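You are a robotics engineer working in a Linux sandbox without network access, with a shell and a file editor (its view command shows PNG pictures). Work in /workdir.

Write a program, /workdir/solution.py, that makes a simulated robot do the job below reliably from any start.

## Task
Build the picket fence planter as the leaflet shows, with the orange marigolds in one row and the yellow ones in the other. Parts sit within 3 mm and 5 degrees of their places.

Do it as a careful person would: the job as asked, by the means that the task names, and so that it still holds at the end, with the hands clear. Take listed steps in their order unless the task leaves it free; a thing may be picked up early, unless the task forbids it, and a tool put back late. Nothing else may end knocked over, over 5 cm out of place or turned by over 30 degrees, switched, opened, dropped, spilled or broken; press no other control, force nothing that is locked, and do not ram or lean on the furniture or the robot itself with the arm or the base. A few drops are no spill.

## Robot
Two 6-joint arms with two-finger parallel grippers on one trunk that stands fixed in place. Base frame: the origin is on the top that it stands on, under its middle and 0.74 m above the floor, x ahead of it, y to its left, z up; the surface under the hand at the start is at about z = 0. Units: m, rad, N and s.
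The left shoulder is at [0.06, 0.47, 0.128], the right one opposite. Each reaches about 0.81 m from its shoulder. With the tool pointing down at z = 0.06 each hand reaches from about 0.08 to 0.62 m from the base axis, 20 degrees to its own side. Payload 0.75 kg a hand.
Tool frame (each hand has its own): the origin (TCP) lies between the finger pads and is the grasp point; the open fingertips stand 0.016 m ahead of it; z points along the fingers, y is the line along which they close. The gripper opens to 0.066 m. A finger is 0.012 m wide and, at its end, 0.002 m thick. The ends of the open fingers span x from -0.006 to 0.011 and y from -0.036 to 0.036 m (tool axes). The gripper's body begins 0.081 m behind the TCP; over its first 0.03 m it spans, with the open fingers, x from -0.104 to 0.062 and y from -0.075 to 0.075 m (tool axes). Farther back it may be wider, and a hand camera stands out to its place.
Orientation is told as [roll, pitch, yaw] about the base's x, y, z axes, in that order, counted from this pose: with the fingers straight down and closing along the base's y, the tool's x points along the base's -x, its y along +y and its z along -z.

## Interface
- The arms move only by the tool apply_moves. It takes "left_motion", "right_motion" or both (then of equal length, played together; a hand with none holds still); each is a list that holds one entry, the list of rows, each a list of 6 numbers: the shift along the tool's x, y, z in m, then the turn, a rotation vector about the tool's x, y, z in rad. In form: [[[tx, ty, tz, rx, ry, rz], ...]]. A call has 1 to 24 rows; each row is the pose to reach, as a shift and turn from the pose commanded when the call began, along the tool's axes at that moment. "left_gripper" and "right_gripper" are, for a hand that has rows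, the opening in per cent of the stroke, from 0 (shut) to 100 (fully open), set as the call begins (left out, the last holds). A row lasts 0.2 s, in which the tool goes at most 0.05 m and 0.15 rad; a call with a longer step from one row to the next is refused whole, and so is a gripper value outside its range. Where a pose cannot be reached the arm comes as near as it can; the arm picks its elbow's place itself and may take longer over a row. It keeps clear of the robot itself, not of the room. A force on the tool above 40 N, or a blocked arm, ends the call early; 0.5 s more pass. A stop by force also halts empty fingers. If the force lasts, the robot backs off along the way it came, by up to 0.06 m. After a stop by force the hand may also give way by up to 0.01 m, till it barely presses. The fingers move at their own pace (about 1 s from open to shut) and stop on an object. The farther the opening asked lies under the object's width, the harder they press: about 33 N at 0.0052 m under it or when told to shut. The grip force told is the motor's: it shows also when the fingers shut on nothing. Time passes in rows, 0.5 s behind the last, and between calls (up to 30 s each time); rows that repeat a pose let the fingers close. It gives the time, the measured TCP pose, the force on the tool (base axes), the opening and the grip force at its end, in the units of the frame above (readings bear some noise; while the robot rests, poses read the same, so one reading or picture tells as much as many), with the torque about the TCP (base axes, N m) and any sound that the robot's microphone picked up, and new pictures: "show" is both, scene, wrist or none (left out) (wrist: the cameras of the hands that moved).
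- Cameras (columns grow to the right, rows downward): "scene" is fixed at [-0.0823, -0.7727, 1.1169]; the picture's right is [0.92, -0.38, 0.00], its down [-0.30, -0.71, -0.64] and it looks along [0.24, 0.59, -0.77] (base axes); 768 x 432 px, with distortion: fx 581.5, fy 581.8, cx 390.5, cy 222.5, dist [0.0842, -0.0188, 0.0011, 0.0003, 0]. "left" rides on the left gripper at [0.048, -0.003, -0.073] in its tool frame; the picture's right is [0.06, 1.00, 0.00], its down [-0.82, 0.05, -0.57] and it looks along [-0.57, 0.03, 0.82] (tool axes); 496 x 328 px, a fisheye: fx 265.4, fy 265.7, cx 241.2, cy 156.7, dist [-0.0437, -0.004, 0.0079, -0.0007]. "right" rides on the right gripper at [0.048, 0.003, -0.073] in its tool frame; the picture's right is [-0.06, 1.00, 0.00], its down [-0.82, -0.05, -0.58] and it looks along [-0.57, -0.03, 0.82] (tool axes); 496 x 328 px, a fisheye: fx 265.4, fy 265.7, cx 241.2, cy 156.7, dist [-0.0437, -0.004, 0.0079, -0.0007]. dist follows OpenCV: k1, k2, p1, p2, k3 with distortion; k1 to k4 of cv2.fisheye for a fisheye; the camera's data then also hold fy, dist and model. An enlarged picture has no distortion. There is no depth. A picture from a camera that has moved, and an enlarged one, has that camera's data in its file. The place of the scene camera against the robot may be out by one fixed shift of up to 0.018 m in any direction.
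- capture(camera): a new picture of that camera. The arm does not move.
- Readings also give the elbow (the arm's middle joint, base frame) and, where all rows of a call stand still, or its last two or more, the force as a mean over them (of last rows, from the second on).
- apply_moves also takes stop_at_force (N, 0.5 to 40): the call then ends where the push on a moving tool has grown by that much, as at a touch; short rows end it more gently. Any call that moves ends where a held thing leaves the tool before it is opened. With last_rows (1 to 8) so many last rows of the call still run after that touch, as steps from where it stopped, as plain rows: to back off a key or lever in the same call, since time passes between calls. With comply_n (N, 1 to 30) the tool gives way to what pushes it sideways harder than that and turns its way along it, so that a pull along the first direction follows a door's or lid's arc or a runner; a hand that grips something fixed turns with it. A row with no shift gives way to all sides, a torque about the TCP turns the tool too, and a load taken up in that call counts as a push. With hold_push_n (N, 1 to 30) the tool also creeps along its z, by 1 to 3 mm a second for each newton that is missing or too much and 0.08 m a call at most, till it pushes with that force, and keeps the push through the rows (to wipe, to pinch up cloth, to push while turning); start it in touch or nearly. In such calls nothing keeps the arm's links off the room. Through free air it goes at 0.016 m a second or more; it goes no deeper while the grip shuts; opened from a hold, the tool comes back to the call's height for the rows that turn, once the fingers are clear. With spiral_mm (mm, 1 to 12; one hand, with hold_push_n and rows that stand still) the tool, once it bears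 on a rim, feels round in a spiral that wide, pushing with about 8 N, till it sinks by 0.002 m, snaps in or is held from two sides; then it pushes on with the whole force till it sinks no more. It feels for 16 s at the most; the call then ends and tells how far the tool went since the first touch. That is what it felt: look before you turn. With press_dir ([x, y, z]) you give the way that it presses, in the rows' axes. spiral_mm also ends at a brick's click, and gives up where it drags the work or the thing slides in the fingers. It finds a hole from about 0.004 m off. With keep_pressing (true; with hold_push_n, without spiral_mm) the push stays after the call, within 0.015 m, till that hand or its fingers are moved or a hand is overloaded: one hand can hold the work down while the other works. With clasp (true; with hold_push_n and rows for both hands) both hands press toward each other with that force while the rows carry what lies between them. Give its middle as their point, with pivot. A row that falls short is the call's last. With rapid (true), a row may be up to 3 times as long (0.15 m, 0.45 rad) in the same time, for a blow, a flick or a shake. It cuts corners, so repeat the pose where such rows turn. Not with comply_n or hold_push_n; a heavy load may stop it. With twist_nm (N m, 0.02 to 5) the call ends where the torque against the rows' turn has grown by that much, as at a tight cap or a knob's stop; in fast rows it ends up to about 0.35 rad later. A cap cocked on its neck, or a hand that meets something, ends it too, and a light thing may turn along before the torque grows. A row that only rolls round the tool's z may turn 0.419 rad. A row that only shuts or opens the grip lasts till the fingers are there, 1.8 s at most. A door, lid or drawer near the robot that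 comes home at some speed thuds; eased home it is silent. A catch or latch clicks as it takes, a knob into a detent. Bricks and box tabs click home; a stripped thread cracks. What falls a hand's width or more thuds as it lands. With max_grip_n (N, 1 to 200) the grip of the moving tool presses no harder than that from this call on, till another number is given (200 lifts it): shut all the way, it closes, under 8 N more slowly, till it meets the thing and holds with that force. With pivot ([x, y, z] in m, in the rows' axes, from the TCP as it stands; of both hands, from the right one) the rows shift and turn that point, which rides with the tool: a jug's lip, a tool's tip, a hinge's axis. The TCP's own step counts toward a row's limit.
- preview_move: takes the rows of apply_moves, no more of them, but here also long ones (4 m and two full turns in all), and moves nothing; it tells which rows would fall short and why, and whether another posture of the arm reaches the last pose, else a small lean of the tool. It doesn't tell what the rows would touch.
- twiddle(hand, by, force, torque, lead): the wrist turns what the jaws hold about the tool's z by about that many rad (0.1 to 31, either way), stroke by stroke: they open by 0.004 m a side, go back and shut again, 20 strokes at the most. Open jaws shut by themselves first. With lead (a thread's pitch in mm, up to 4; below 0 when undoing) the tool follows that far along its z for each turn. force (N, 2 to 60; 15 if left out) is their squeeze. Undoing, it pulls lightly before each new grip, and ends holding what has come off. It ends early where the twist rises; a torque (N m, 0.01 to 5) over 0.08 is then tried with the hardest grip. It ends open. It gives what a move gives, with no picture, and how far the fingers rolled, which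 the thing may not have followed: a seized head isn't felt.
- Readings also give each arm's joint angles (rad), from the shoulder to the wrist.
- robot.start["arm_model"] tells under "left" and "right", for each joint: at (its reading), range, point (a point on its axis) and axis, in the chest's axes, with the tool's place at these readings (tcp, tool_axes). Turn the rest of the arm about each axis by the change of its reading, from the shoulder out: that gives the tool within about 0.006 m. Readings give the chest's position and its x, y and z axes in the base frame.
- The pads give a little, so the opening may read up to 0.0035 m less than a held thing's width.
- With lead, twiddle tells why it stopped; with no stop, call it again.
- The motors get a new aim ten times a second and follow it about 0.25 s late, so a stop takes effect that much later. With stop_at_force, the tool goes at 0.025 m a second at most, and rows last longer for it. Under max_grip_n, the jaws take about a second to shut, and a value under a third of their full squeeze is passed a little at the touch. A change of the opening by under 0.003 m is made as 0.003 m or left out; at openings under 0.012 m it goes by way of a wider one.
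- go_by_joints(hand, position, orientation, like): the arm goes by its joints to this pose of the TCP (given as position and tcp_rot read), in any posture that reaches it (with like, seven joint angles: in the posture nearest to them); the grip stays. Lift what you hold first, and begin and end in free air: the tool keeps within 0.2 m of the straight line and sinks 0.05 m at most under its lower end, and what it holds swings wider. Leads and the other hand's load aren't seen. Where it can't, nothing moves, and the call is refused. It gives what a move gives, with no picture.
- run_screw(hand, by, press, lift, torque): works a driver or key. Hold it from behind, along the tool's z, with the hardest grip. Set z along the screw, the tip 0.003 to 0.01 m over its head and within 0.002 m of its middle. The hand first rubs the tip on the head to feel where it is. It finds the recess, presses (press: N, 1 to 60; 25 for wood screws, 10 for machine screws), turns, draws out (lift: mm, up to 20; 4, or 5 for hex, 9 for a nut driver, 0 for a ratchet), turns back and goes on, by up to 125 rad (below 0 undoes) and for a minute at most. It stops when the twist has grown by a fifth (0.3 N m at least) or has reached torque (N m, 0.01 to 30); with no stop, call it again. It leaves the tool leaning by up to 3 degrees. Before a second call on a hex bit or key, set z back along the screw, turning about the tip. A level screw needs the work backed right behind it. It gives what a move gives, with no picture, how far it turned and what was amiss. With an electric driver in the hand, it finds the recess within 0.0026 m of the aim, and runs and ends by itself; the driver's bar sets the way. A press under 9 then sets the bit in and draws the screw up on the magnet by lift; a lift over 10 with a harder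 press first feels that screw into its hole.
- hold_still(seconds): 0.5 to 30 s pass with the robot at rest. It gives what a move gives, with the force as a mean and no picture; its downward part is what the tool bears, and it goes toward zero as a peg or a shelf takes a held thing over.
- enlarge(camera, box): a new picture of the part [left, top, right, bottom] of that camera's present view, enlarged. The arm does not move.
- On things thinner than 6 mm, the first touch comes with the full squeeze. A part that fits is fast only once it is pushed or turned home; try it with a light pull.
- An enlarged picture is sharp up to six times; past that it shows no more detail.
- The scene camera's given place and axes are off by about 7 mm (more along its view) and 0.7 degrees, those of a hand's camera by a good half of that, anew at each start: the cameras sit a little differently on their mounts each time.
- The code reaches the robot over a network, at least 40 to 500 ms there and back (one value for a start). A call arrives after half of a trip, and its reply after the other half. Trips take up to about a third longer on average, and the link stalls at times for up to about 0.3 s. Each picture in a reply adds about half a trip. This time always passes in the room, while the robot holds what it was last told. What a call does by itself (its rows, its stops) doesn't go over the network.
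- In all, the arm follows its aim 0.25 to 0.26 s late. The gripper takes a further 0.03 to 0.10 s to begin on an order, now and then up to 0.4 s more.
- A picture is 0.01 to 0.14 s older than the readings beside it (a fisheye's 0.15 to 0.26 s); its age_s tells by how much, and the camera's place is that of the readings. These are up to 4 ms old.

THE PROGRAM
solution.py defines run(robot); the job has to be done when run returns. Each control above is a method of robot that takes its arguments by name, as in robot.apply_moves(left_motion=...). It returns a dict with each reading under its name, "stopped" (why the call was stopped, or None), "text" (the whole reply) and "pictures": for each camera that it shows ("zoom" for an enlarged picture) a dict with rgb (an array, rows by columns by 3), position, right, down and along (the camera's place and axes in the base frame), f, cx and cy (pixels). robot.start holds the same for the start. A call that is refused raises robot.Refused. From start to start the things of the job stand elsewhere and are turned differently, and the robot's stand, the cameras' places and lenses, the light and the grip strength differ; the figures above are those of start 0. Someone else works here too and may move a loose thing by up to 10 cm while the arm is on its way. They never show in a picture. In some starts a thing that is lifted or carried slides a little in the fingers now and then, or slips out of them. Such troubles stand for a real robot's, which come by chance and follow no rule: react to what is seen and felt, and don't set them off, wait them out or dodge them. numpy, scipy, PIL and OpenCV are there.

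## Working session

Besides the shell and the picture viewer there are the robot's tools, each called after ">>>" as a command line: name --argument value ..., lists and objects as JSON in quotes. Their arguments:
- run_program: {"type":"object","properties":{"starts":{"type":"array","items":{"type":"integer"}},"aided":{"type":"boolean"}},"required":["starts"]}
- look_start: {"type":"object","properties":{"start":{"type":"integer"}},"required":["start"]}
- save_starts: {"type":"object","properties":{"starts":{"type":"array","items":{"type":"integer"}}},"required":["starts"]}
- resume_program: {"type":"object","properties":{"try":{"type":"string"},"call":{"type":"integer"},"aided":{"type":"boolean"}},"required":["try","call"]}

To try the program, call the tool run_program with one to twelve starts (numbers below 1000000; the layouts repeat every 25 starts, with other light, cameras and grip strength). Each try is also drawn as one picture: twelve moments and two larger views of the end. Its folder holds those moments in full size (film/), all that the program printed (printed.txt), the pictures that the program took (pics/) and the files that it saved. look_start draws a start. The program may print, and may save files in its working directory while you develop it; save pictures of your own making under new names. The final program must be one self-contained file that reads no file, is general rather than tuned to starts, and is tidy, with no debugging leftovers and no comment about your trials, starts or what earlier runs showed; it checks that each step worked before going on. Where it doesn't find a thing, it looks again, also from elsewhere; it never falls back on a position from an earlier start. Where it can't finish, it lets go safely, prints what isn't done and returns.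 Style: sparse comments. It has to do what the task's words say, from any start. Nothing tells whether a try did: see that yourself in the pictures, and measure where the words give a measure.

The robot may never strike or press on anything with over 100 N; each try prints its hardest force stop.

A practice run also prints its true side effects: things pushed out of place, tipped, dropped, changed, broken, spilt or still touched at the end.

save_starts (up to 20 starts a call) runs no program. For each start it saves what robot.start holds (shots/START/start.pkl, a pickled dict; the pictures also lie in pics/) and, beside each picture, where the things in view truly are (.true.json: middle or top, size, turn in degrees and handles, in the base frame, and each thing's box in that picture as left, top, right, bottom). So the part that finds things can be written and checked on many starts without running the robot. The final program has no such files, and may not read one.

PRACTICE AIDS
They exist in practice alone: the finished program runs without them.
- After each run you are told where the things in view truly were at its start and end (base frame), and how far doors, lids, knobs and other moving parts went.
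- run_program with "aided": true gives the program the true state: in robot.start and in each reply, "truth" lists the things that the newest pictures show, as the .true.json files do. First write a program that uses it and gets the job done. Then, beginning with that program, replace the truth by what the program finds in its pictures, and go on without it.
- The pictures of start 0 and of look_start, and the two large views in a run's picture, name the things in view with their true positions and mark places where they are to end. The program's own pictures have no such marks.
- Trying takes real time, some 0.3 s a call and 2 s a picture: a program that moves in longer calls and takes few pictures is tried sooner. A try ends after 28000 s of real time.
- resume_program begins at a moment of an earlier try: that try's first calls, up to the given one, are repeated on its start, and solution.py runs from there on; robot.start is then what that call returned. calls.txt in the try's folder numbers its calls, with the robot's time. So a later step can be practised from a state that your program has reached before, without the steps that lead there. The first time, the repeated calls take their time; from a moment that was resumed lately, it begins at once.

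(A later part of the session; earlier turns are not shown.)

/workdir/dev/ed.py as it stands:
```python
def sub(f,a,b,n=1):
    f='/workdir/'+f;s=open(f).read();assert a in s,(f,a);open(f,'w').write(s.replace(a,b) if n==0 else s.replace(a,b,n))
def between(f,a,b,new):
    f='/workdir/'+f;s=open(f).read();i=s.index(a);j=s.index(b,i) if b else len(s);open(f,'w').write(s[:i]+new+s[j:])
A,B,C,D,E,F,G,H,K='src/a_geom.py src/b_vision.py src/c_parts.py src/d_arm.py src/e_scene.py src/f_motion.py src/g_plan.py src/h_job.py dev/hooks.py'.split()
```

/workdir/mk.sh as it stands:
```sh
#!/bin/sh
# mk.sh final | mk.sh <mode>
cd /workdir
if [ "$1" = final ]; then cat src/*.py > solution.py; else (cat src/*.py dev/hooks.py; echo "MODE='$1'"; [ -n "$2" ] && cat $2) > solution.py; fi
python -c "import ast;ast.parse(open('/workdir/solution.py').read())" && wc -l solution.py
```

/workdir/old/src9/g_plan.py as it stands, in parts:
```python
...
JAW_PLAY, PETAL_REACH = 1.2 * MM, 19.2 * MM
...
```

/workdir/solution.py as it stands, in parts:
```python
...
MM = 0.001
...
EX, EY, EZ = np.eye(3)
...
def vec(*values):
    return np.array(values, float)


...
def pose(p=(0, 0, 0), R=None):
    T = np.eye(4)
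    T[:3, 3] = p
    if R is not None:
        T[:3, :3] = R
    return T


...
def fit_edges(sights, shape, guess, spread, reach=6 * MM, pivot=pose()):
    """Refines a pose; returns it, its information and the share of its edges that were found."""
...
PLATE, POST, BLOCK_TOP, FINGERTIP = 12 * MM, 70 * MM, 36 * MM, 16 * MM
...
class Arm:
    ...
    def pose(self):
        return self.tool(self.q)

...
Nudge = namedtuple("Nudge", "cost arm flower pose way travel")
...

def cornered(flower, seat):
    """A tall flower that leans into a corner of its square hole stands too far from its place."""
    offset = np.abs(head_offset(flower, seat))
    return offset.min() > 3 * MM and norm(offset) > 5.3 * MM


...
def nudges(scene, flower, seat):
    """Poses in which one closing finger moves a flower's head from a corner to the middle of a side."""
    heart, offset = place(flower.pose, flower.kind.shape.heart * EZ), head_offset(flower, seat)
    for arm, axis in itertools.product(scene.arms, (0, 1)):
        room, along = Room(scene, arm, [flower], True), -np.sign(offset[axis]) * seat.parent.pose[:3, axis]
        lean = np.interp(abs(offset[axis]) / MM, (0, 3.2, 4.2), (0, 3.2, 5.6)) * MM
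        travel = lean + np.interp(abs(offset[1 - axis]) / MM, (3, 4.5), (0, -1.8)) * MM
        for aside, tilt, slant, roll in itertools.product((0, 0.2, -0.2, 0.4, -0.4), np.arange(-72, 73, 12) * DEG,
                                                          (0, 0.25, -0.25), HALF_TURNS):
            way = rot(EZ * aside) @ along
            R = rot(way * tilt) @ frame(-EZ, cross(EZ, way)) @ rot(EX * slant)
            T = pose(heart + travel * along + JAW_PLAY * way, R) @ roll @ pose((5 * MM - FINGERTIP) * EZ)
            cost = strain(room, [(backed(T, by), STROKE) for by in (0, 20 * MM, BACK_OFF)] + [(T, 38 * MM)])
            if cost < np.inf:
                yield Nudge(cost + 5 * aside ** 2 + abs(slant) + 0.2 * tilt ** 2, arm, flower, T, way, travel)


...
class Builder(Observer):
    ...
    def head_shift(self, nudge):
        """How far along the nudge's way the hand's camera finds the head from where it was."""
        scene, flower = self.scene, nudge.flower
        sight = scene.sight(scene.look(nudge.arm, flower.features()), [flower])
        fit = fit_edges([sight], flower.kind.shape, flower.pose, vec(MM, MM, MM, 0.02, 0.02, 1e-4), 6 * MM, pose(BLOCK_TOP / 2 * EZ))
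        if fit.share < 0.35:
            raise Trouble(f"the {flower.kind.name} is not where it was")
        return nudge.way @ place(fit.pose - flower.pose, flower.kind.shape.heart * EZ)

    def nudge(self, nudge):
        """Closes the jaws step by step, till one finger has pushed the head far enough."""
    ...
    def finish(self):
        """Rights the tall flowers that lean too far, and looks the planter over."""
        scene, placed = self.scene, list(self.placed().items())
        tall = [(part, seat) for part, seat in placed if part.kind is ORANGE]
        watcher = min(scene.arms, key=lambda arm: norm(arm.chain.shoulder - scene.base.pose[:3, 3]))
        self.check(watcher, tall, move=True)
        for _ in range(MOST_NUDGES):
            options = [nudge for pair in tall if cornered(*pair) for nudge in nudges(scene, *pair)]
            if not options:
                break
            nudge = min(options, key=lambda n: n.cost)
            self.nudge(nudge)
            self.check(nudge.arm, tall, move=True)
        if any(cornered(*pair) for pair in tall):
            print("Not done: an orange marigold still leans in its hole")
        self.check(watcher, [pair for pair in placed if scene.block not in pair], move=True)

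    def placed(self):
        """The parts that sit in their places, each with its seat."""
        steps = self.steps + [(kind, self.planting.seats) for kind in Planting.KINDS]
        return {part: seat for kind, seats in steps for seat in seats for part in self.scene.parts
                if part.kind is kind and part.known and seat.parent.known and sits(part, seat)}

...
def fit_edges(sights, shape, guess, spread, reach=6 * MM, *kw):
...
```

>>> run_program --starts '[156,157,158,159,160,161,162,163,164,165]'

```text
start 156: the program ran to its end; ended at 1443 s after 859 calls; force stops 0; side effects: none; picture: runs/038_start156/film.png
truly, at the start (base frame, m): planter base middle [0.438, -0.058, 0.035], turned 7.0 degrees; stem block middle [0.285, -0.036, 0.018], turned 88.0 degrees; long fence panel middle [0.418, 0.267, 0.043], turned -70.0 degrees; long fence panel middle [0.47, 0.286, 0.043], turned -70.0 degrees; short fence panel middle [0.369, -0.318, 0.043], turned -116.0 degrees; short fence panel middle [0.42, -0.342, 0.043], turned -116.0 degrees; plastic marigold middle [0.24, 0.223, 0.012], turned 141.0 degrees; plastic marigold middle [0.135, -0.021, 0.01], turned 16.0 degrees; plastic marigold middle [0.513, 0.061, 0.011], turned 175.0 degrees; plastic marigold middle [0.526, -0.173, 0.011], turned 7.0 degrees; plastic marigold middle [0.125, -0.222, 0.011], turned -129.0 degrees; plastic marigold middle [0.551, -0.332, 0.01], turned 102.0 degrees; flower stand middle [0.345, -0.215, 0.02], turned 0.0 degrees; flower stand middle [0.345, 0.115, 0.02], turned 0.0 degrees; short panel holder middle [0.395, -0.33, 0.01], turned -116.0 degrees; long panel holder middle [0.444, 0.277, 0.01], turned -70.0 degrees
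truly, at the end (base frame, m): planter base middle [0.438, -0.054, 0.035], turned 7.0 degrees; stem block middle [0.439, -0.054, 0.03], turned 8.0 degrees; long fence panel middle [0.443, -0.095, 0.047], turned -173.0 degrees; long fence panel middle [0.434, -0.013, 0.047], turned 7.0 degrees; short fence panel middle [0.352, -0.064, 0.047], turned -83.0 degrees; short fence panel middle [0.525, -0.043, 0.047], turned -83.0 degrees; plastic marigold middle [0.5, -0.03, 0.067], turned 7.0 degrees; plastic marigold middle [0.477, -0.064, 0.082], turned -15.0 degrees; plastic marigold middle [0.4, -0.043, 0.067], turned 31.0 degrees; plastic marigold middle [0.382, -0.078, 0.082], turned 100.0 degrees; plastic marigold middle [0.448, -0.037, 0.067], turned 111.0 degrees; plastic marigold middle [0.426, -0.072, 0.082], turned -177.0 degrees; short panel holder middle [0.392, -0.329, 0.01], turned -116.0 degrees; flower stand middle [0.345, -0.215, 0.02], turned 0.0 degrees; long panel holder middle [0.442, 0.276, 0.01], turned -69.0 degrees; flower stand middle [0.345, 0.115, 0.02], turned 0.0 degrees
Setback: the yellow marigold does not go in

start 157: the program ran to its end; ended at 1632 s after 921 calls; force stops 0; side effects: none; picture: runs/038_start157/film.png
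truly, at the start (base frame, m): planter base middle [0.461, -0.051, 0.035], turned -122.0 degrees; stem block middle [0.296, -0.096, 0.018], turned -96.0 degrees; long fence panel middle [0.247, 0.28, 0.043], turned -123.0 degrees; long fence panel middle [0.294, 0.25, 0.043], turned -123.0 degrees; short fence panel middle [0.459, -0.357, 0.043], turned -84.0 degrees; short fence panel middle [0.515, -0.351, 0.043], turned -84.0 degrees; plastic marigold middle [0.17, -0.089, 0.012], turned 122.0 degrees; plastic marigold middle [0.287, 0.029, 0.01], turned -93.0 degrees; plastic marigold middle [0.215, 0.078, 0.011], turned -130.0 degrees; plastic marigold middle [0.52, -0.215, 0.01], turned -79.0 degrees; plastic marigold middle [0.178, -0.357, 0.011], turned 52.0 degrees; plastic marigold middle [0.116, -0.202, 0.011], turned 64.0 degrees; flower stand middle [0.35, -0.22, 0.02], turned 3.0 degrees; flower stand middle [0.307, 0.122, 0.02], turned -4.0 degrees; long panel holder middle [0.271, 0.265, 0.01], turned -123.0 degrees; short panel holder middle [0.487, -0.354, 0.01], turned -84.0 degrees
truly, at the end (base frame, m): planter base middle [0.462, -0.051, 0.035], turned -123.0 degrees; stem block middle [0.462, -0.051, 0.03], turned -123.0 degrees; long fence panel middle [0.426, -0.029, 0.047], turned -123.0 degrees; long fence panel middle [0.498, -0.074, 0.047], turned -123.0 degrees; short fence panel middle [0.509, 0.022, 0.047], turned 148.0 degrees; short fence panel middle [0.415, -0.124, 0.047], turned 147.0 degrees; plastic marigold middle [0.429, -0.072, 0.067], turned 34.0 degrees; plastic marigold middle [0.443, -0.11, 0.082], turned 38.0 degrees; plastic marigold middle [0.456, -0.031, 0.067], turned 165.0 degrees; plastic marigold middle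 [0.469, -0.073, 0.082], turned -124.0 degrees; plastic marigold middle [0.484, 0.012, 0.067], turned 103.0 degrees; plastic marigold middle [0.498, -0.026, 0.082], turned 72.0 degrees; long panel holder middle [0.271, 0.265, 0.01], turned -123.0 degrees; short panel holder middle [0.489, -0.354, 0.01], turned -84.0 degrees; flower stand middle [0.35, -0.22, 0.02], turned 3.0 degrees; flower stand middle [0.307, 0.122, 0.02], turned -4.0 degrees

start 158: the program ran to its end; ended at 1341 s after 854 calls; force stops 0; side effects: none; picture: runs/038_start158/film.png
truly, at the start (base frame, m): planter base middle [0.426, -0.001, 0.035], turned 155.0 degrees; stem block middle [0.225, -0.012, 0.018], turned 133.0 degrees; long fence panel middle [0.301, 0.335, 0.043], turned -92.0 degrees; long fence panel middle [0.357, 0.332, 0.043], turned -92.0 degrees; short fence panel middle [0.356, -0.292, 0.043], turned -104.0 degrees; short fence panel middle [0.411, -0.306, 0.043], turned -104.0 degrees; plastic marigold middle [0.142, 0.21, 0.011], turned 122.0 degrees; plastic marigold middle [0.497, 0.385, 0.01], turned 21.0 degrees; plastic marigold middle [0.466, 0.161, 0.011], turned 103.0 degrees; plastic marigold middle [0.21, -0.356, 0.01], turned 13.0 degrees; plastic marigold middle [0.43, -0.152, 0.011], turned 12.0 degrees; plastic marigold middle [0.221, -0.223, 0.01], turned 70.0 degrees; flower stand middle [0.295, 0.165, 0.02], turned 0.0 degrees; flower stand middle [0.295, -0.165, 0.02], turned 0.0 degrees; long panel holder middle [0.329, 0.333, 0.01], turned -92.0 degrees; short panel holder middle [0.383, -0.299, 0.01], turned -104.0 degrees
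truly, at the end (base frame, m): planter base middle [0.427, -0.002, 0.035], turned 154.0 degrees; stem block middle [0.427, -0.003, 0.03], turned 154.0 degrees; long fence panel middle [0.446, 0.035, 0.047], turned 154.0 degrees; long fence panel middle [0.409, -0.041, 0.047], turned 154.0 degrees; short fence panel middle [0.349, 0.035, 0.047], turned 65.0 degrees; short fence panel middle [0.505, -0.039, 0.047], turned -116.0 degrees; plastic marigold middle [0.411, -0.012, 0.067], turned 94.0 degrees; plastic marigold middle [0.448, 0.006, 0.082], turned 6.0 degrees; plastic marigold middle [0.361, 0.008, 0.067], turned 100.0 degrees; plastic marigold middle [0.489, -0.013, 0.082], turned 137.0 degrees; plastic marigold middle [0.456, -0.034, 0.067], turned 132.0 degrees; plastic marigold middle [0.403, 0.027, 0.082], turned 79.0 degrees; long panel holder middle [0.33, 0.333, 0.01], turned -92.0 degrees; short panel holder middle [0.384, -0.299, 0.01], turned -105.0 degrees; flower stand middle [0.295, 0.165, 0.02], turned 0.0 degrees; flower stand middle [0.295, -0.165, 0.02], turned 0.0 degrees

start 159: the program ran to its end; ended at 1450 s after 822 calls; force stops 0; side effects: none; picture: runs/038_start159/film.png
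truly, at the start (base frame, m): planter base middle [0.347, 0.012, 0.035], turned -89.0 degrees; stem block middle [0.223, -0.003, 0.018], turned -71.0 degrees; long fence panel middle [0.411, 0.358, 0.043], turned -114.0 degrees; long fence panel middle [0.462, 0.335, 0.043], turned -114.0 degrees; short fence panel middle [0.444, -0.298, 0.043], turned -89.0 degrees; short fence panel middle [0.5, -0.297, 0.043], turned -89.0 degrees; plastic marigold middle [0.269, 0.169, 0.091], turned 44.0 degrees; plastic marigold middle [0.472, -0.018, 0.011], turned -152.0 degrees; plastic marigold middle [0.225, 0.302, 0.011], turned 80.0 degrees; plastic marigold middle [0.287, -0.364, 0.011], turned 127.0 degrees; plastic marigold middle [0.305, -0.258, 0.011], turned -104.0 degrees; plastic marigold middle [0.476, -0.136, 0.011], turned -165.0 degrees; flower stand middle [0.285, 0.171, 0.02], turned 7.0 degrees; flower stand middle [0.295, -0.165, 0.02], turned 0.0 degrees; long panel holder middle [0.436, 0.346, 0.01], turned -114.0 degrees; leaflet middle [0.637, 0.03, 0.133], turned -87.0 degrees
truly, at the end (base frame, m): planter base middle [0.348, 0.012, 0.035], turned -89.0 degrees; stem block middle [0.349, 0.012, 0.03], turned 91.0 degrees; long fence panel middle [0.305, 0.012, 0.047], turned 91.0 degrees; long fence panel middle [0.39, 0.013, 0.047], turned -89.0 degrees; short fence panel middle [0.346, 0.099, 0.047], turned -179.0 degrees; short fence panel middle [0.349, -0.074, 0.047], turned 1.0 degrees; plastic marigold middle [0.33, -0.024, 0.067], turned -130.0 degrees; plastic marigold middle [0.366, 0.047, 0.082], turned -55.0 degrees; plastic marigold middle [0.333, 0.023, 0.067], turned 70.0 degrees; plastic marigold middle [0.364, -0.002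, 0.082], turned 74.0 degrees; plastic marigold middle [0.332, 0.072, 0.067], turned 96.0 degrees; plastic marigold middle [0.367, -0.053, 0.082], turned -163.0 degrees; long panel holder middle [0.437, 0.346, 0.01], turned -114.0 degrees; short panel holder middle [0.475, -0.298, 0.01], turned -89.0 degrees; flower stand middle [0.295, -0.165, 0.02], turned 0.0 degrees; flower stand middle [0.285, 0.171, 0.02], turned 7.0 degrees

start 160: the program ran to its end; ended at 1573 s after 939 calls; force stops 0; side effects: none; picture: runs/038_start160/film.png
truly, at the start (base frame, m): planter base middle [0.435, -0.122, 0.035], turned 155.0 degrees; stem block middle [0.258, -0.097, 0.018], turned 81.0 degrees; long fence panel middle [0.322, 0.21, 0.043], turned -90.0 degrees; long fence panel middle [0.378, 0.21, 0.043], turned -90.0 degrees; short fence panel middle [0.3, -0.42, 0.043], turned -77.0 degrees; short fence panel middle [0.355, -0.407, 0.043], turned -77.0 degrees; plastic marigold middle [0.133, -0.222, 0.011], turned -79.0 degrees; plastic marigold middle [0.21, 0.214, 0.01], turned 179.0 degrees; plastic marigold middle [0.609, 0.235, 0.011], turned -68.0 degrees; plastic marigold middle [0.105, -0.124, 0.011], turned -114.0 degrees; plastic marigold middle [0.198, -0.353, 0.011], turned -97.0 degrees; plastic marigold middle [0.471, -0.332, 0.011], turned 178.0 degrees; flower stand middle [0.295, 0.065, 0.02], turned 0.0 degrees; flower stand middle [0.295, -0.265, 0.02], turned 0.0 degrees; long panel holder middle [0.35, 0.21, 0.01], turned -90.0 degrees; short panel holder middle [0.327, -0.414, 0.01], turned -77.0 degrees
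truly, at the end (base frame, m): planter base middle [0.432, -0.11, 0.035], turned 156.0 degrees; stem block middle [0.433, -0.11, 0.03], turned -24.0 degrees; long fence panel middle [0.414, -0.149, 0.047], turned 156.0 degrees; long fence panel middle [0.449, -0.072, 0.047], turned -24.0 degrees; short fence panel middle [0.512, -0.145, 0.047], turned -114.0 degrees; short fence panel middle [0.353, -0.074, 0.047], turned 66.0 degrees; plastic marigold middle [0.496, -0.117, 0.067], turned -155.0 degrees; plastic marigold middle [0.417, -0.122, 0.082], turned -23.0 degrees; plastic marigold middle [0.407, -0.081, 0.067], turned -3.0 degrees; plastic marigold middle [0.462, -0.142, 0.082], turned 173.0 degrees; plastic marigold middle [0.452, -0.102, 0.067], turned -106.0 degrees; plastic marigold middle [0.366, -0.099, 0.082], turned 50.0 degrees; short panel holder middle [0.33, -0.413, 0.01], turned -77.0 degrees; flower stand middle [0.295, -0.265, 0.02], turned 0.0 degrees; long panel holder middle [0.348, 0.21, 0.01], turned -90.0 degrees
Setback: the long panel does not go in
Setback: the orange marigold does not go in
Setback: the orange marigold does not go in
Setback: the right arm stopped: out of reach

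start 161: the program ran to its end; ended at 1537 s after 900 calls; force stops 0; side effects: none; picture: runs/038_start161/film.png
truly, at the start (base frame, m): planter base middle [0.35, 0.0, 0.035], turned -90.0 degrees; stem block middle [0.199, -0.029, 0.018], turned -135.0 degrees; long fence panel middle [0.284, 0.293, 0.043], turned -74.0 degrees; long fence panel middle [0.338, 0.309, 0.043], turned -74.0 degrees; short fence panel middle [0.321, -0.327, 0.043], turned -78.0 degrees; short fence panel middle [0.376, -0.316, 0.043], turned -78.0 degrees; plastic marigold middle [0.14, 0.278, 0.011], turned -19.0 degrees; plastic marigold middle [0.208, 0.126, 0.01], turned 65.0 degrees; plastic marigold middle [0.474, 0.13, 0.011], turned -115.0 degrees; plastic marigold middle [0.238, -0.314, 0.01], turned -167.0 degrees; plastic marigold middle [0.114, -0.203, 0.011], turned 11.0 degrees; plastic marigold middle [0.482, -0.115, 0.011], turned -32.0 degrees; flower stand middle [0.295, -0.165, 0.02], turned 0.0 degrees; flower stand middle [0.295, 0.165, 0.02], turned 0.0 degrees; long panel holder middle [0.311, 0.301, 0.01], turned -74.0 degrees; short panel holder middle [0.349, -0.321, 0.01], turned -78.0 degrees
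truly, at the end (base frame, m): planter base middle [0.351, -0.002, 0.035], turned -90.0 degrees; stem block middle [0.351, -0.002, 0.03], turned 90.0 degrees; long fence panel middle [0.392, -0.002, 0.047], turned -90.0 degrees; long fence panel middle [0.309, -0.002, 0.047], turned -90.0 degrees; short fence panel middle [0.352, 0.084, 0.047], turned 180.0 degrees; short fence panel middle [0.35, -0.089, 0.047], turned 0.0 degrees; plastic marigold middle [0.336, 0.059, 0.067], turned 0.0 degrees; plastic marigold middle [0.368, 0.038, 0.082], turned 90.0 degrees; plastic marigold middle [0.335, -0.039, 0.067], turned 140.0 degrees; plastic marigold middle [0.368, -0.068, 0.082], turned -146.0 degrees; plastic marigold middle [0.335, 0.009, 0.067], turned 91.0 degrees; plastic marigold middle [0.368, -0.012, 0.082], turned 53.0 degrees; short panel holder middle [0.354, -0.32, 0.01], turned -79.0 degrees; long panel holder middle [0.311, 0.301, 0.01], turned -74.0 degrees; flower stand middle [0.295, 0.165, 0.02], turned 0.0 degrees; flower stand middle [0.295, -0.165, 0.02], turned 0.0 degrees

start 162: the program ran to its end; ended at 1855 s after 916 calls; force stops 0; side effects: none; picture: runs/038_start162/film.png
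truly, at the start (base frame, m): planter base middle [0.4, -0.15, 0.035], turned -90.0 degrees; stem block middle [0.28, -0.136, 0.018], turned -92.0 degrees; long fence panel middle [0.424, 0.2, 0.043], turned -85.0 degrees; long fence panel middle [0.48, 0.205, 0.043], turned -85.0 degrees; short fence panel middle [0.308, -0.468, 0.043], turned -96.0 degrees; short fence panel middle [0.364, -0.474, 0.043], turned -96.0 degrees; plastic marigold middle [0.227, 0.095, 0.012], turned 116.0 degrees; plastic marigold middle [0.498, -0.1, 0.016], turned 67.0 degrees; plastic marigold middle [0.514, 0.014, 0.011], turned 70.0 degrees; plastic marigold middle [0.147, -0.181, 0.011], turned -158.0 degrees; plastic marigold middle [0.533, -0.427, 0.011], turned 89.0 degrees; plastic marigold middle [0.372, -0.266, 0.01], turned 108.0 degrees; flower stand middle [0.345, 0.015, 0.02], turned 0.0 degrees; long panel holder middle [0.452, 0.203, 0.01], turned -85.0 degrees; flower stand middle [0.337, -0.318, 0.02], turned -1.0 degrees; short panel holder middle [0.336, -0.471, 0.01], turned -96.0 degrees
truly, at the end (base frame, m): planter base middle [0.401, -0.148, 0.035], turned -90.0 degrees; stem block middle [0.402, -0.147, 0.03], turned 90.0 degrees; long fence panel middle [0.444, -0.148, 0.047], turned -90.0 degrees; long fence panel middle [0.359, -0.149, 0.047], turned -90.0 degrees; short fence panel middle [0.402, -0.235, 0.047], turned -180.0 degrees; short fence panel middle [0.401, -0.061, 0.047], turned 0.0 degrees; plastic marigold middle [0.385, -0.087, 0.067], turned 0.0 degrees; plastic marigold middle [0.42, -0.157, 0.082], turned 162.0 degrees; plastic marigold middle [0.386, -0.136, 0.067], turned 39.0 degrees; plastic marigold middle [0.419, -0.213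, 0.082], turned 74.0 degrees; plastic marigold middle [0.386, -0.186, 0.067], turned 88.0 degrees; plastic marigold middle [0.418, -0.112, 0.082], turned 19.0 degrees; short panel holder middle [0.34, -0.472, 0.01], turned -96.0 degrees; flower stand middle [0.337, -0.318, 0.02], turned -1.0 degrees; long panel holder middle [0.452, 0.203, 0.01], turned -85.0 degrees

start 163: the program ran to its end; ended at 1743 s after 893 calls; force stops 0; side effects: none; picture: runs/038_start163/film.png
truly, at the start (base frame, m): planter base middle [0.313, -0.065, 0.035], turned -90.0 degrees; stem block middle [0.191, -0.032, 0.018], turned -101.0 degrees; long fence panel middle [0.28, 0.258, 0.043], turned -90.0 degrees; long fence panel middle [0.336, 0.259, 0.043], turned -90.0 degrees; short fence panel middle [0.212, -0.307, 0.043], turned -107.0 degrees; short fence panel middle [0.265, -0.323, 0.043], turned -107.0 degrees; plastic marigold middle [0.435, 0.152, 0.011], turned -140.0 degrees; plastic marigold middle [0.172, 0.326, 0.011], turned 7.0 degrees; plastic marigold middle [0.033, 0.11, 0.011], turned 83.0 degrees; plastic marigold middle [0.171, -0.159, 0.01], turned -51.0 degrees; plastic marigold middle [0.098, -0.092, 0.011], turned 172.0 degrees; plastic marigold middle [0.407, -0.087, 0.018], turned 109.0 degrees; long panel holder middle [0.308, 0.259, 0.01], turned -90.0 degrees; flower stand middle [0.245, 0.115, 0.02], turned 0.0 degrees; flower stand middle [0.245, -0.215, 0.02], turned 0.0 degrees; leaflet middle [0.599, -0.05, 0.133], turned -90.0 degrees
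truly, at the end (base frame, m): planter base middle [0.315, -0.065, 0.035], turned -90.0 degrees; stem block middle [0.316, -0.065, 0.03], turned 90.0 degrees; long fence panel middle [0.357, -0.065, 0.047], turned -90.0 degrees; long fence panel middle [0.274, -0.065, 0.047], turned -90.0 degrees; short fence panel middle [0.316, -0.152, 0.047], turned -180.0 degrees; short fence panel middle [0.315, 0.022, 0.047], turned 0.0 degrees; plastic marigold middle [0.3, -0.004, 0.067], turned 15.0 degrees; plastic marigold middle [0.334, -0.124, 0.082], turned 90.0 degrees; plastic marigold middle [0.3, -0.103, 0.067], turned 52.0 degrees; plastic marigold middle [0.334, -0.024, 0.082], turned 80.0 degrees; plastic marigold middle [0.297, -0.054, 0.067], turned 99.0 degrees; plastic marigold middle [0.333, -0.079, 0.082], turned 91.0 degrees; short panel holder middle [0.239, -0.315, 0.01], turned -107.0 degrees; long panel holder middle [0.309, 0.259, 0.01], turned -90.0 degrees; flower stand middle [0.245, -0.215, 0.02], turned 0.0 degrees; stock carton middle [0.62, -0.57, 0.055], turned -93.0 degrees

start 164: the program ran to its end; ended at 1663 s after 1015 calls; force stops 0; side effects: none; picture: runs/038_start164/film.png
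truly, at the start (base frame, m): planter base middle [0.404, -0.039, 0.035], turned -153.0 degrees; stem block middle [0.203, -0.006, 0.018], turned -90.0 degrees; long fence panel middle [0.387, 0.292, 0.043], turned -103.0 degrees; long fence panel middle [0.442, 0.28, 0.043], turned -103.0 degrees; short fence panel middle [0.352, -0.304, 0.043], turned -85.0 degrees; short fence panel middle [0.407, -0.299, 0.043], turned -85.0 degrees; plastic marigold middle [0.097, -0.151, 0.011], turned -80.0 degrees; plastic marigold middle [0.27, 0.188, 0.01], turned 131.0 degrees; plastic marigold middle [0.408, 0.151, 0.011], turned 38.0 degrees; plastic marigold middle [0.221, -0.337, 0.01], turned -44.0 degrees; plastic marigold middle [0.129, -0.278, 0.012], turned -102.0 degrees; plastic marigold middle [0.376, -0.18, 0.011], turned -103.0 degrees; flower stand middle [0.311, 0.111, 0.02], turned 0.0 degrees; short panel holder middle [0.38, -0.301, 0.01], turned -85.0 degrees; flower stand middle [0.295, -0.215, 0.02], turned 0.0 degrees; long panel holder middle [0.415, 0.286, 0.01], turned -103.0 degrees
truly, at the end (base frame, m): planter base middle [0.409, -0.038, 0.035], turned -154.0 degrees; stem block middle [0.41, -0.038, 0.03], turned -154.0 degrees; long fence panel middle [0.391, -0.001, 0.047], turned 26.0 degrees; long fence panel middle [0.427, -0.076, 0.047], turned -154.0 degrees; short fence panel middle [0.488, 0.0, 0.047], turned 116.0 degrees; short fence panel middle [0.331, -0.076, 0.047], turned 116.0 degrees; plastic marigold middle [0.461, 0.005, 0.067], turned 44.0 degrees; plastic marigold middle [0.36, -0.079, 0.082], turned 22.0 degrees; plastic marigold middle [0.371, -0.039, 0.067], turned -6.0 degrees; plastic marigold middle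 [0.405, -0.061, 0.082], turned -174.0 degrees; plastic marigold middle [0.413, -0.019, 0.067], turned 93.0 degrees; plastic marigold middle [0.454, -0.035, 0.082], turned -41.0 degrees; short panel holder middle [0.381, -0.301, 0.01], turned -85.0 degrees; flower stand middle [0.295, -0.215, 0.02], turned 0.0 degrees; long panel holder middle [0.417, 0.286, 0.01], turned -103.0 degrees; stock carton middle [0.67, -0.57, 0.055], turned -93.0 degrees
Setback: the right arm stopped: stopped in row 1 (right hand): the held thing left the tool; the commanded pose is now the measured one
Setback: the long panel does not go in
Setback: the orange marigold is not where it was

start 165: the program ran to its end; ended at 1614 s after 973 calls; force stops 0; side effects: none; picture: runs/038_start165/film.png
truly, at the start (base frame, m): planter base middle [0.423, -0.162, 0.035], turned -3.0 degrees; stem block middle [0.228, -0.149, 0.018], turned 85.0 degrees; long fence panel middle [0.428, 0.23, 0.043], turned -98.0 degrees; long fence panel middle [0.483, 0.222, 0.043], turned -98.0 degrees; short fence panel middle [0.357, -0.379, 0.043], turned -102.0 degrees; short fence panel middle [0.411, -0.39, 0.043], turned -102.0 degrees; plastic marigold middle [0.339, 0.189, 0.012], turned -179.0 degrees; plastic marigold middle [0.459, -0.014, 0.011], turned 169.0 degrees; plastic marigold middle [0.376, 0.002, 0.011], turned -39.0 degrees; plastic marigold middle [0.053, -0.184, 0.01], turned 0.0 degrees; plastic marigold middle [0.238, -0.357, 0.011], turned -102.0 degrees; plastic marigold middle [0.243, -0.45, 0.01], turned -158.0 degrees; flower stand middle [0.295, -0.265, 0.02], turned 0.0 degrees; flower stand middle [0.295, 0.065, 0.02], turned 0.0 degrees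; long panel holder middle [0.456, 0.226, 0.01], turned -98.0 degrees; short panel holder middle [0.384, -0.385, 0.01], turned -102.0 degrees
truly, at the end (base frame, m): planter base middle [0.424, -0.16, 0.035], turned -3.0 degrees; stem block middle [0.424, -0.161, 0.03], turned -3.0 degrees; long fence panel middle [0.422, -0.202, 0.047], turned 177.0 degrees; long fence panel middle [0.427, -0.118, 0.047], turned 177.0 degrees; short fence panel middle [0.337, -0.155, 0.047], turned 87.0 degrees; short fence panel middle [0.511, -0.165, 0.047], turned 87.0 degrees; plastic marigold middle [0.438, -0.146, 0.067], turned 17.0 degrees; plastic marigold middle [0.458, -0.183, 0.082], turned -164.0 degrees; plastic marigold middle [0.385, -0.143, 0.067], turned 40.0 degrees; plastic marigold middle [0.363, -0.175, 0.082], turned 67.0 degrees; plastic marigold middle [0.489, -0.149, 0.067], turned -131.0 degrees; plastic marigold middle [0.413, -0.176, 0.082], turned -148.0 degrees; short panel holder middle [0.385, -0.385, 0.01], turned -102.0 degrees; flower stand middle [0.295, -0.265, 0.02], turned 0.0 degrees; long panel holder middle [0.453, 0.226, 0.01], turned -98.0 degrees
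Setback: the right arm stopped: stopped in row 1 (right hand): the held thing left the tool; the commanded pose is now the measured one
Setback: the right arm stopped: out of reach
```

```bash
cd /workdir && for d in runs/038_start*; do echo == ${d#*start}; grep "NUDGE\|FINAL\|TROUBLE" $d/dbg.txt | sed 's/  */ /g; s/fit.*jpg//; s/true None//; s/cost.*by/by/; s/-\?0\.[01]\? //g' | cut -d' ' -f3- | cut -c1-110; done
```

```text
== 156
TROUBLE the yellow marigold does not go in ['build', 'advance', 'deliver', 'insert']
NUDGE 3 right by 3.8 [0.3 0.4 0.6 3.1 3.1 6.1 6.4] sh 0.65 
NUDGE 4 right by 3.8 [1.7 3.5 6.5 6.6] sh 0.72 
FINAL 3[ 6.1 ] 4[-5. -0.2] 5[-2.4 5.2] 
== 157
NUDGE 3 right by 3.8 [1.1 3.7 3.8 6.4 6.5] sh 0.74 
NUDGE 4 right by 4.1 [-0.3 1.1 1.2 4.5 4.6] sh 0.65 
NUDGE 5 right by 3.8 [0.2 0.3 0.7 3.4 6.3 6.4] sh 0.70 
FINAL 3[6.9 1. ] 4[-4.9 -0.9] 5[6.6 0.6] 
== 158
NUDGE 5 left by 3.8 [0.2 0.8 2. 6.9 6.8] sh 0.91 
NUDGE 4 left by 4.9 [0.3 0.3 0.3 0.3 3.1 6.7 6.7] sh 0.89 
NUDGE 3 left by 3.8 [-0.6 -0.4 -0.5 0.3 3.9 3.9] sh 0.88 
FINAL 3[ 6.7 -2.5] 4[-4.2 -0.7] 5[-5.1 -0.2] 
== 159
NUDGE 3 right by 3.8 [1.6 5. 4.9] sh 0.63 
NUDGE 5 left by 3.8 [ 1.9 6.5 6.4] sh 0.63 
FINAL 3[-4.9 -1.6] 4[-1.5 5. ] 5[-4.6 -0.9] 
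== 160
c249 TROUBLE the long panel does not go in ['build', 'advance', 'deliver', 'insert']
c461 TROUBLE the orange marigold does not go in ['build', 'advance', 'deliver', 'insert']
c489 TROUBLE the orange marigold does not go in ['build', 'advance', 'deliver', 'insert']
TROUBLE the right arm stopped: out of reach ['go', 'reach', 'travel', 'follow', 'play']
NUDGE 3 right by 3.8 [0.2 0.4 1.9 5.6 5.5] sh 0.78 
NUDGE 4 right by 3.8 [0.3 1.3 3.1 5.7 5.7] sh 0.64 
NUDGE 5 right by 4.1 [1.5 6.2 6.1] sh 0.60 
FINAL 3[-5.3 -1.3] 4[ 6. -1.4] 5[5. 0.3] 
== 161
NUDGE 0 right by 3.8 [0.2 0.2 0.2 0.2 0.2 1.3 5. 5.1] sh 0.70 
NUDGE 1 right by 3.8 [0.5 0.2 0.2 1.3 3.9 ] sh 0.83 
NUDGE 1 right by 3.8 [0.7 2. 5.5 5.3] sh 0.89 
NUDGE 2 left by 3.8 [0.5 0.5 0.5 0.6 0.5 3.2 6.4 6.5] sh 0.89 
FINAL 0[ 5.3 -0.5] 1[-5.9 -1.3] 2[-5.7 -0.5] 
== 162
NUDGE 0 right by 3.8 [0.3 0.2 0.3 0.3 4.6 4.7] sh 0.83 
NUDGE 1 right by 3.8 [ -0.2 2. 6.6 6.6] sh 0.56 
NUDGE 2 right by 3.8 [ 0.6 0.7 2.6 6.6 6.6] sh 0.66 
FINAL 0[6. 1.1] 1[-5.4 -0.3] 2[ 5.4 -0.8] 
== 163
NUDGE 0 right by 3.8 [0.6 1.7 5.6 5.7] sh 0.57 
NUDGE 1 right by 3.8 [-0.2 -0.3 -0.2 -0.2 1.6 5.5 5.6] sh 0.86 
NUDGE 2 left by 3.8 [4. 4. ] sh 0.90 
FINAL 0[-5.2 0.8] 1[5.6 0.7] 2[-4.8 1.3] 
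== 164
c144 TROUBLE the right arm stopped: stopped in row 1 (right hand): the held thing left the tool; the commanded
c352 TROUBLE the long panel does not go in ['build', 'advance', 'deliver', 'insert']
TROUBLE the orange marigold is not where it was ['build', 'advance', 'fetch', 'pick_up', 'locate']
NUDGE 4 right by 3.8 [ 1.7 1.9 6.6 6.6] sh 0.71 
NUDGE 5 right by 3.8 [0.5 0.4 0.3 2.2 4. 4.1] sh 0.71 
FINAL 3[0.6 5.4] 4[-5.1 -1.3] 5[ 4.9 -0.3] 
== 165
c102 TROUBLE the right arm stopped: stopped in row 1 (right hand): the held thing left the tool; the commanded
TROUBLE the right arm stopped: out of reach ['glide', 'follow', 'play']
NUDGE 3 right by 3.8 [0.2 0.3 0.3 0.3 0.3 4.3 4.3] sh 0.70 
NUDGE 4 right by 3.8 [0.3 0.3 0.8 0.8 3.6 7.6 7.6] sh 0.62 
NUDGE 3 right by 3.8 [ 1.4 6.3 6.4] sh 0.82 
FINAL 3[ 5.2 -0.3] 4[5. 0.8] 5[-2.6 -5.7] 
```

```bash
cd /workdir; grep -h "LEAN" runs/038_start165/dbg.txt runs/038_start156/dbg.txt | sed 's/  */ /g; s/true None//'; grep -h "!!" runs/038_start16[05]/dbg.txt | grep reach | cut -c1-12,75-190; cd dev; python - <<'EOF'
from ed import *
sub(G,'(3, 4.5), (0, -1.8))','(3, 4.5), (0, -1.2))')
sub(G,'def cornered(flower, seat):','def cornered(flower, seat, nudged):')
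sub(G,'offset.min() > 3 * MM and','offset.min() > (3 if flower in nudged else 1.7) * MM and')
sub(G,'''                yield Nudge(cost + 5 * aside ** 2 + abs(slant) + 0.2 * tilt ** 2, arm, flower, T, way, travel)''',
'''                cost += 5 * aside ** 2 + abs(slant) + 0.2 * tilt ** 2 + (lean < 3.5 * MM)
                yield Nudge(cost, arm, flower, T, way, travel)''')
sub(H,'scene, placed = self.scene, list(self.placed().items())','scene, placed, nudged = self.scene, list(self.placed().items()), set()')
sub(H,'cornered(*pair)','cornered(*pair, nudged)',0)
sub(H,'            self.nudge(nudge)\n','            self.nudge(nudge)\n            nudged.add(nudge.flower)\n')
sub(H,'''        fit = fit_edges([sight], flower.kind.shape, flower.pose, vec(MM, MM, MM, 0.02, 0.02, 1e-4), 6 * MM, pose(BLOCK_TOP / 2 * EZ))
''','''        spread, pivot = vec(MM, MM, MM, 0.02, 0.02, 1e-4), pose(BLOCK_TOP / 2 * EZ)
        fit = fit_edges([sight], flower.kind.shape, flower.pose, spread, 6 * MM, pivot)
''')
EOF
cd ..; ./mk.sh final; cp -r src old/src10; sed -n '/^def nudges/,/^def clear_seats/p' solution.py; sed -n '/def head_shift/,/def placed/p' solution.py; grep -c "PETAL_REACH" solution.py
```

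```text
1476 c861 LEAN 3[5.9 5.5] 4[ 6. -6.3] 5[-1.5 -5.4] 
1518 c894 LEAN 3[5.9 1.5] 4[ 5.8 -6.8] 5[-2.3 -5.6] 
1554 c930 LEAN 3[5.7 5.5] 4[5.9 0.1] 5[-2.3 -5.8] 
1592 c965 LEAN 3[ 5.8 -0.3] 4[5.7 0.6] 5[-2.3 -5.7] 
1346 c783 LEAN 3[ 6.6 -6.7] 4[-5.4 -6.2] 5[-1.4 5. ] 
1386 c819 LEAN 3[ 7.4 -0.9] 4[-5.3 -6.7] 5[-1.2 4.7] 
1426 c853 LEAN 3[ 6. -1.1] 4[-5.1 -0.3] 5[-1.8 4.7] 
1289 c748 !!can: row 10 (row 10: the arm would meet the robot's body; short by 0.007 m and 0.157 rad)"]
1281 c738 !!can: row 1 (row 1: the arm would meet the other arm; short by 0.006 m and 0.0 rad)']
2062 solution.py
def nudges(scene, flower, seat):
    """Poses in which one closing finger moves a flower's head from a corner to the middle of a side."""
    heart, offset = place(flower.pose, flower.kind.shape.heart * EZ), head_offset(flower, seat)
    for arm, axis in itertools.product(scene.arms, (0, 1)):
        room, along = Room(scene, arm, [flower], True), -np.sign(offset[axis]) * seat.parent.pose[:3, axis]
        lean = np.interp(abs(offset[axis]) / MM, (0, 3.2, 4.2), (0, 3.2, 5.6)) * MM
        travel = lean + np.interp(abs(offset[1 - axis]) / MM, (3, 4.5), (0, -1.2)) * MM
        for aside, tilt, slant, roll in itertools.product((0, 0.2, -0.2, 0.4, -0.4), np.arange(-72, 73, 12) * DEG,
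                                                          (0, 0.25, -0.25), HALF_TURNS):
            way = rot(EZ * aside) @ along
            R = rot(way * tilt) @ frame(-EZ, cross(EZ, way)) @ rot(EX * slant)
            T = pose(heart + travel * along + JAW_PLAY * way, R) @ roll @ pose((5 * MM - FINGERTIP) * EZ)
            cost = strain(room, [(backed(T, by), STROKE) for by in (0, 20 * MM, BACK_OFF)] + [(T, 38 * MM)])
            if cost < np.inf:
                cost += 5 * aside ** 2 + abs(slant) + 0.2 * tilt ** 2 + (lean < 3.5 * MM)
                yield Nudge(cost, arm, flower, T, way, travel)


def clear_seats(scene, arm):
    def head_shift(self, nudge):
        """How far along the nudge's way the hand's camera finds the head from where it was."""
        scene, flower = self.scene, nudge.flower
        sight = scene.sight(scene.look(nudge.arm, flower.features()), [flower])
        spread, pivot = vec(MM, MM, MM, 0.02, 0.02, 1e-4), pose(BLOCK_TOP / 2 * EZ)
        fit = fit_edges([sight], flower.kind.shape, flower.pose, spread, 6 * MM, pivot)
        if fit.share < 0.35:
            raise Trouble(f"the {flower.kind.name} is not where it was")
        return nudge.way @ place(fit.pose - flower.pose, flower.kind.shape.heart * EZ)

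    def nudge(self, nudge):
        """Closes the jaws step by step, till one finger has pushed the head far enough."""
        arm = nudge.arm
        self.park(self.scene.other(arm))
        self.open(arm)
        self.go(arm, arm.solve(backed(nudge.pose, BACK_OFF)))
        arm.approach(shifted(nudge.pose, nudge.way * self.head_shift(nudge)))
        goal = self.head_shift(nudge) + nudge.travel
        for opening in np.arange(STROKE - 2 * JAW_STEP, 2 * Stalk.BALL[0], -JAW_STEP):
            arm.jaws(opening, FEATHER)
            if self.head_shift(nudge) > goal:
                break
        arm.jaws(STROKE)
        arm.withdraw(backed(arm.pose, BACK_OFF))

    def finish(self):
        """Rights the tall flowers that lean too far, and looks the planter over."""
        scene, placed, nudged = self.scene, list(self.placed().items()), set()
        tall = [(part, seat) for part, seat in placed if part.kind is ORANGE]
        watcher = min(scene.arms, key=lambda arm: norm(arm.chain.shoulder - scene.base.pose[:3, 3]))
        self.check(watcher, tall, move=True)
        for _ in range(MOST_NUDGES):
            options = [nudge for pair in tall if cornered(*pair, nudged) for nudge in nudges(scene, *pair)]
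            if not options:
                break
            nudge = min(options, key=lambda n: n.cost)
            self.nudge(nudge)
            nudged.add(nudge.flower)
            self.check(nudge.arm, tall, move=True)
        if any(cornered(*pair, nudged) for pair in tall):
            print("Not done: an orange marigold still leans in its hole")
        self.check(watcher, [pair for pair in placed if scene.block not in pair], move=True)

    def placed(self):
0
```

```bash
cd /workdir; cp solution.py old/solution_039.py
```

```text
(no output)
```

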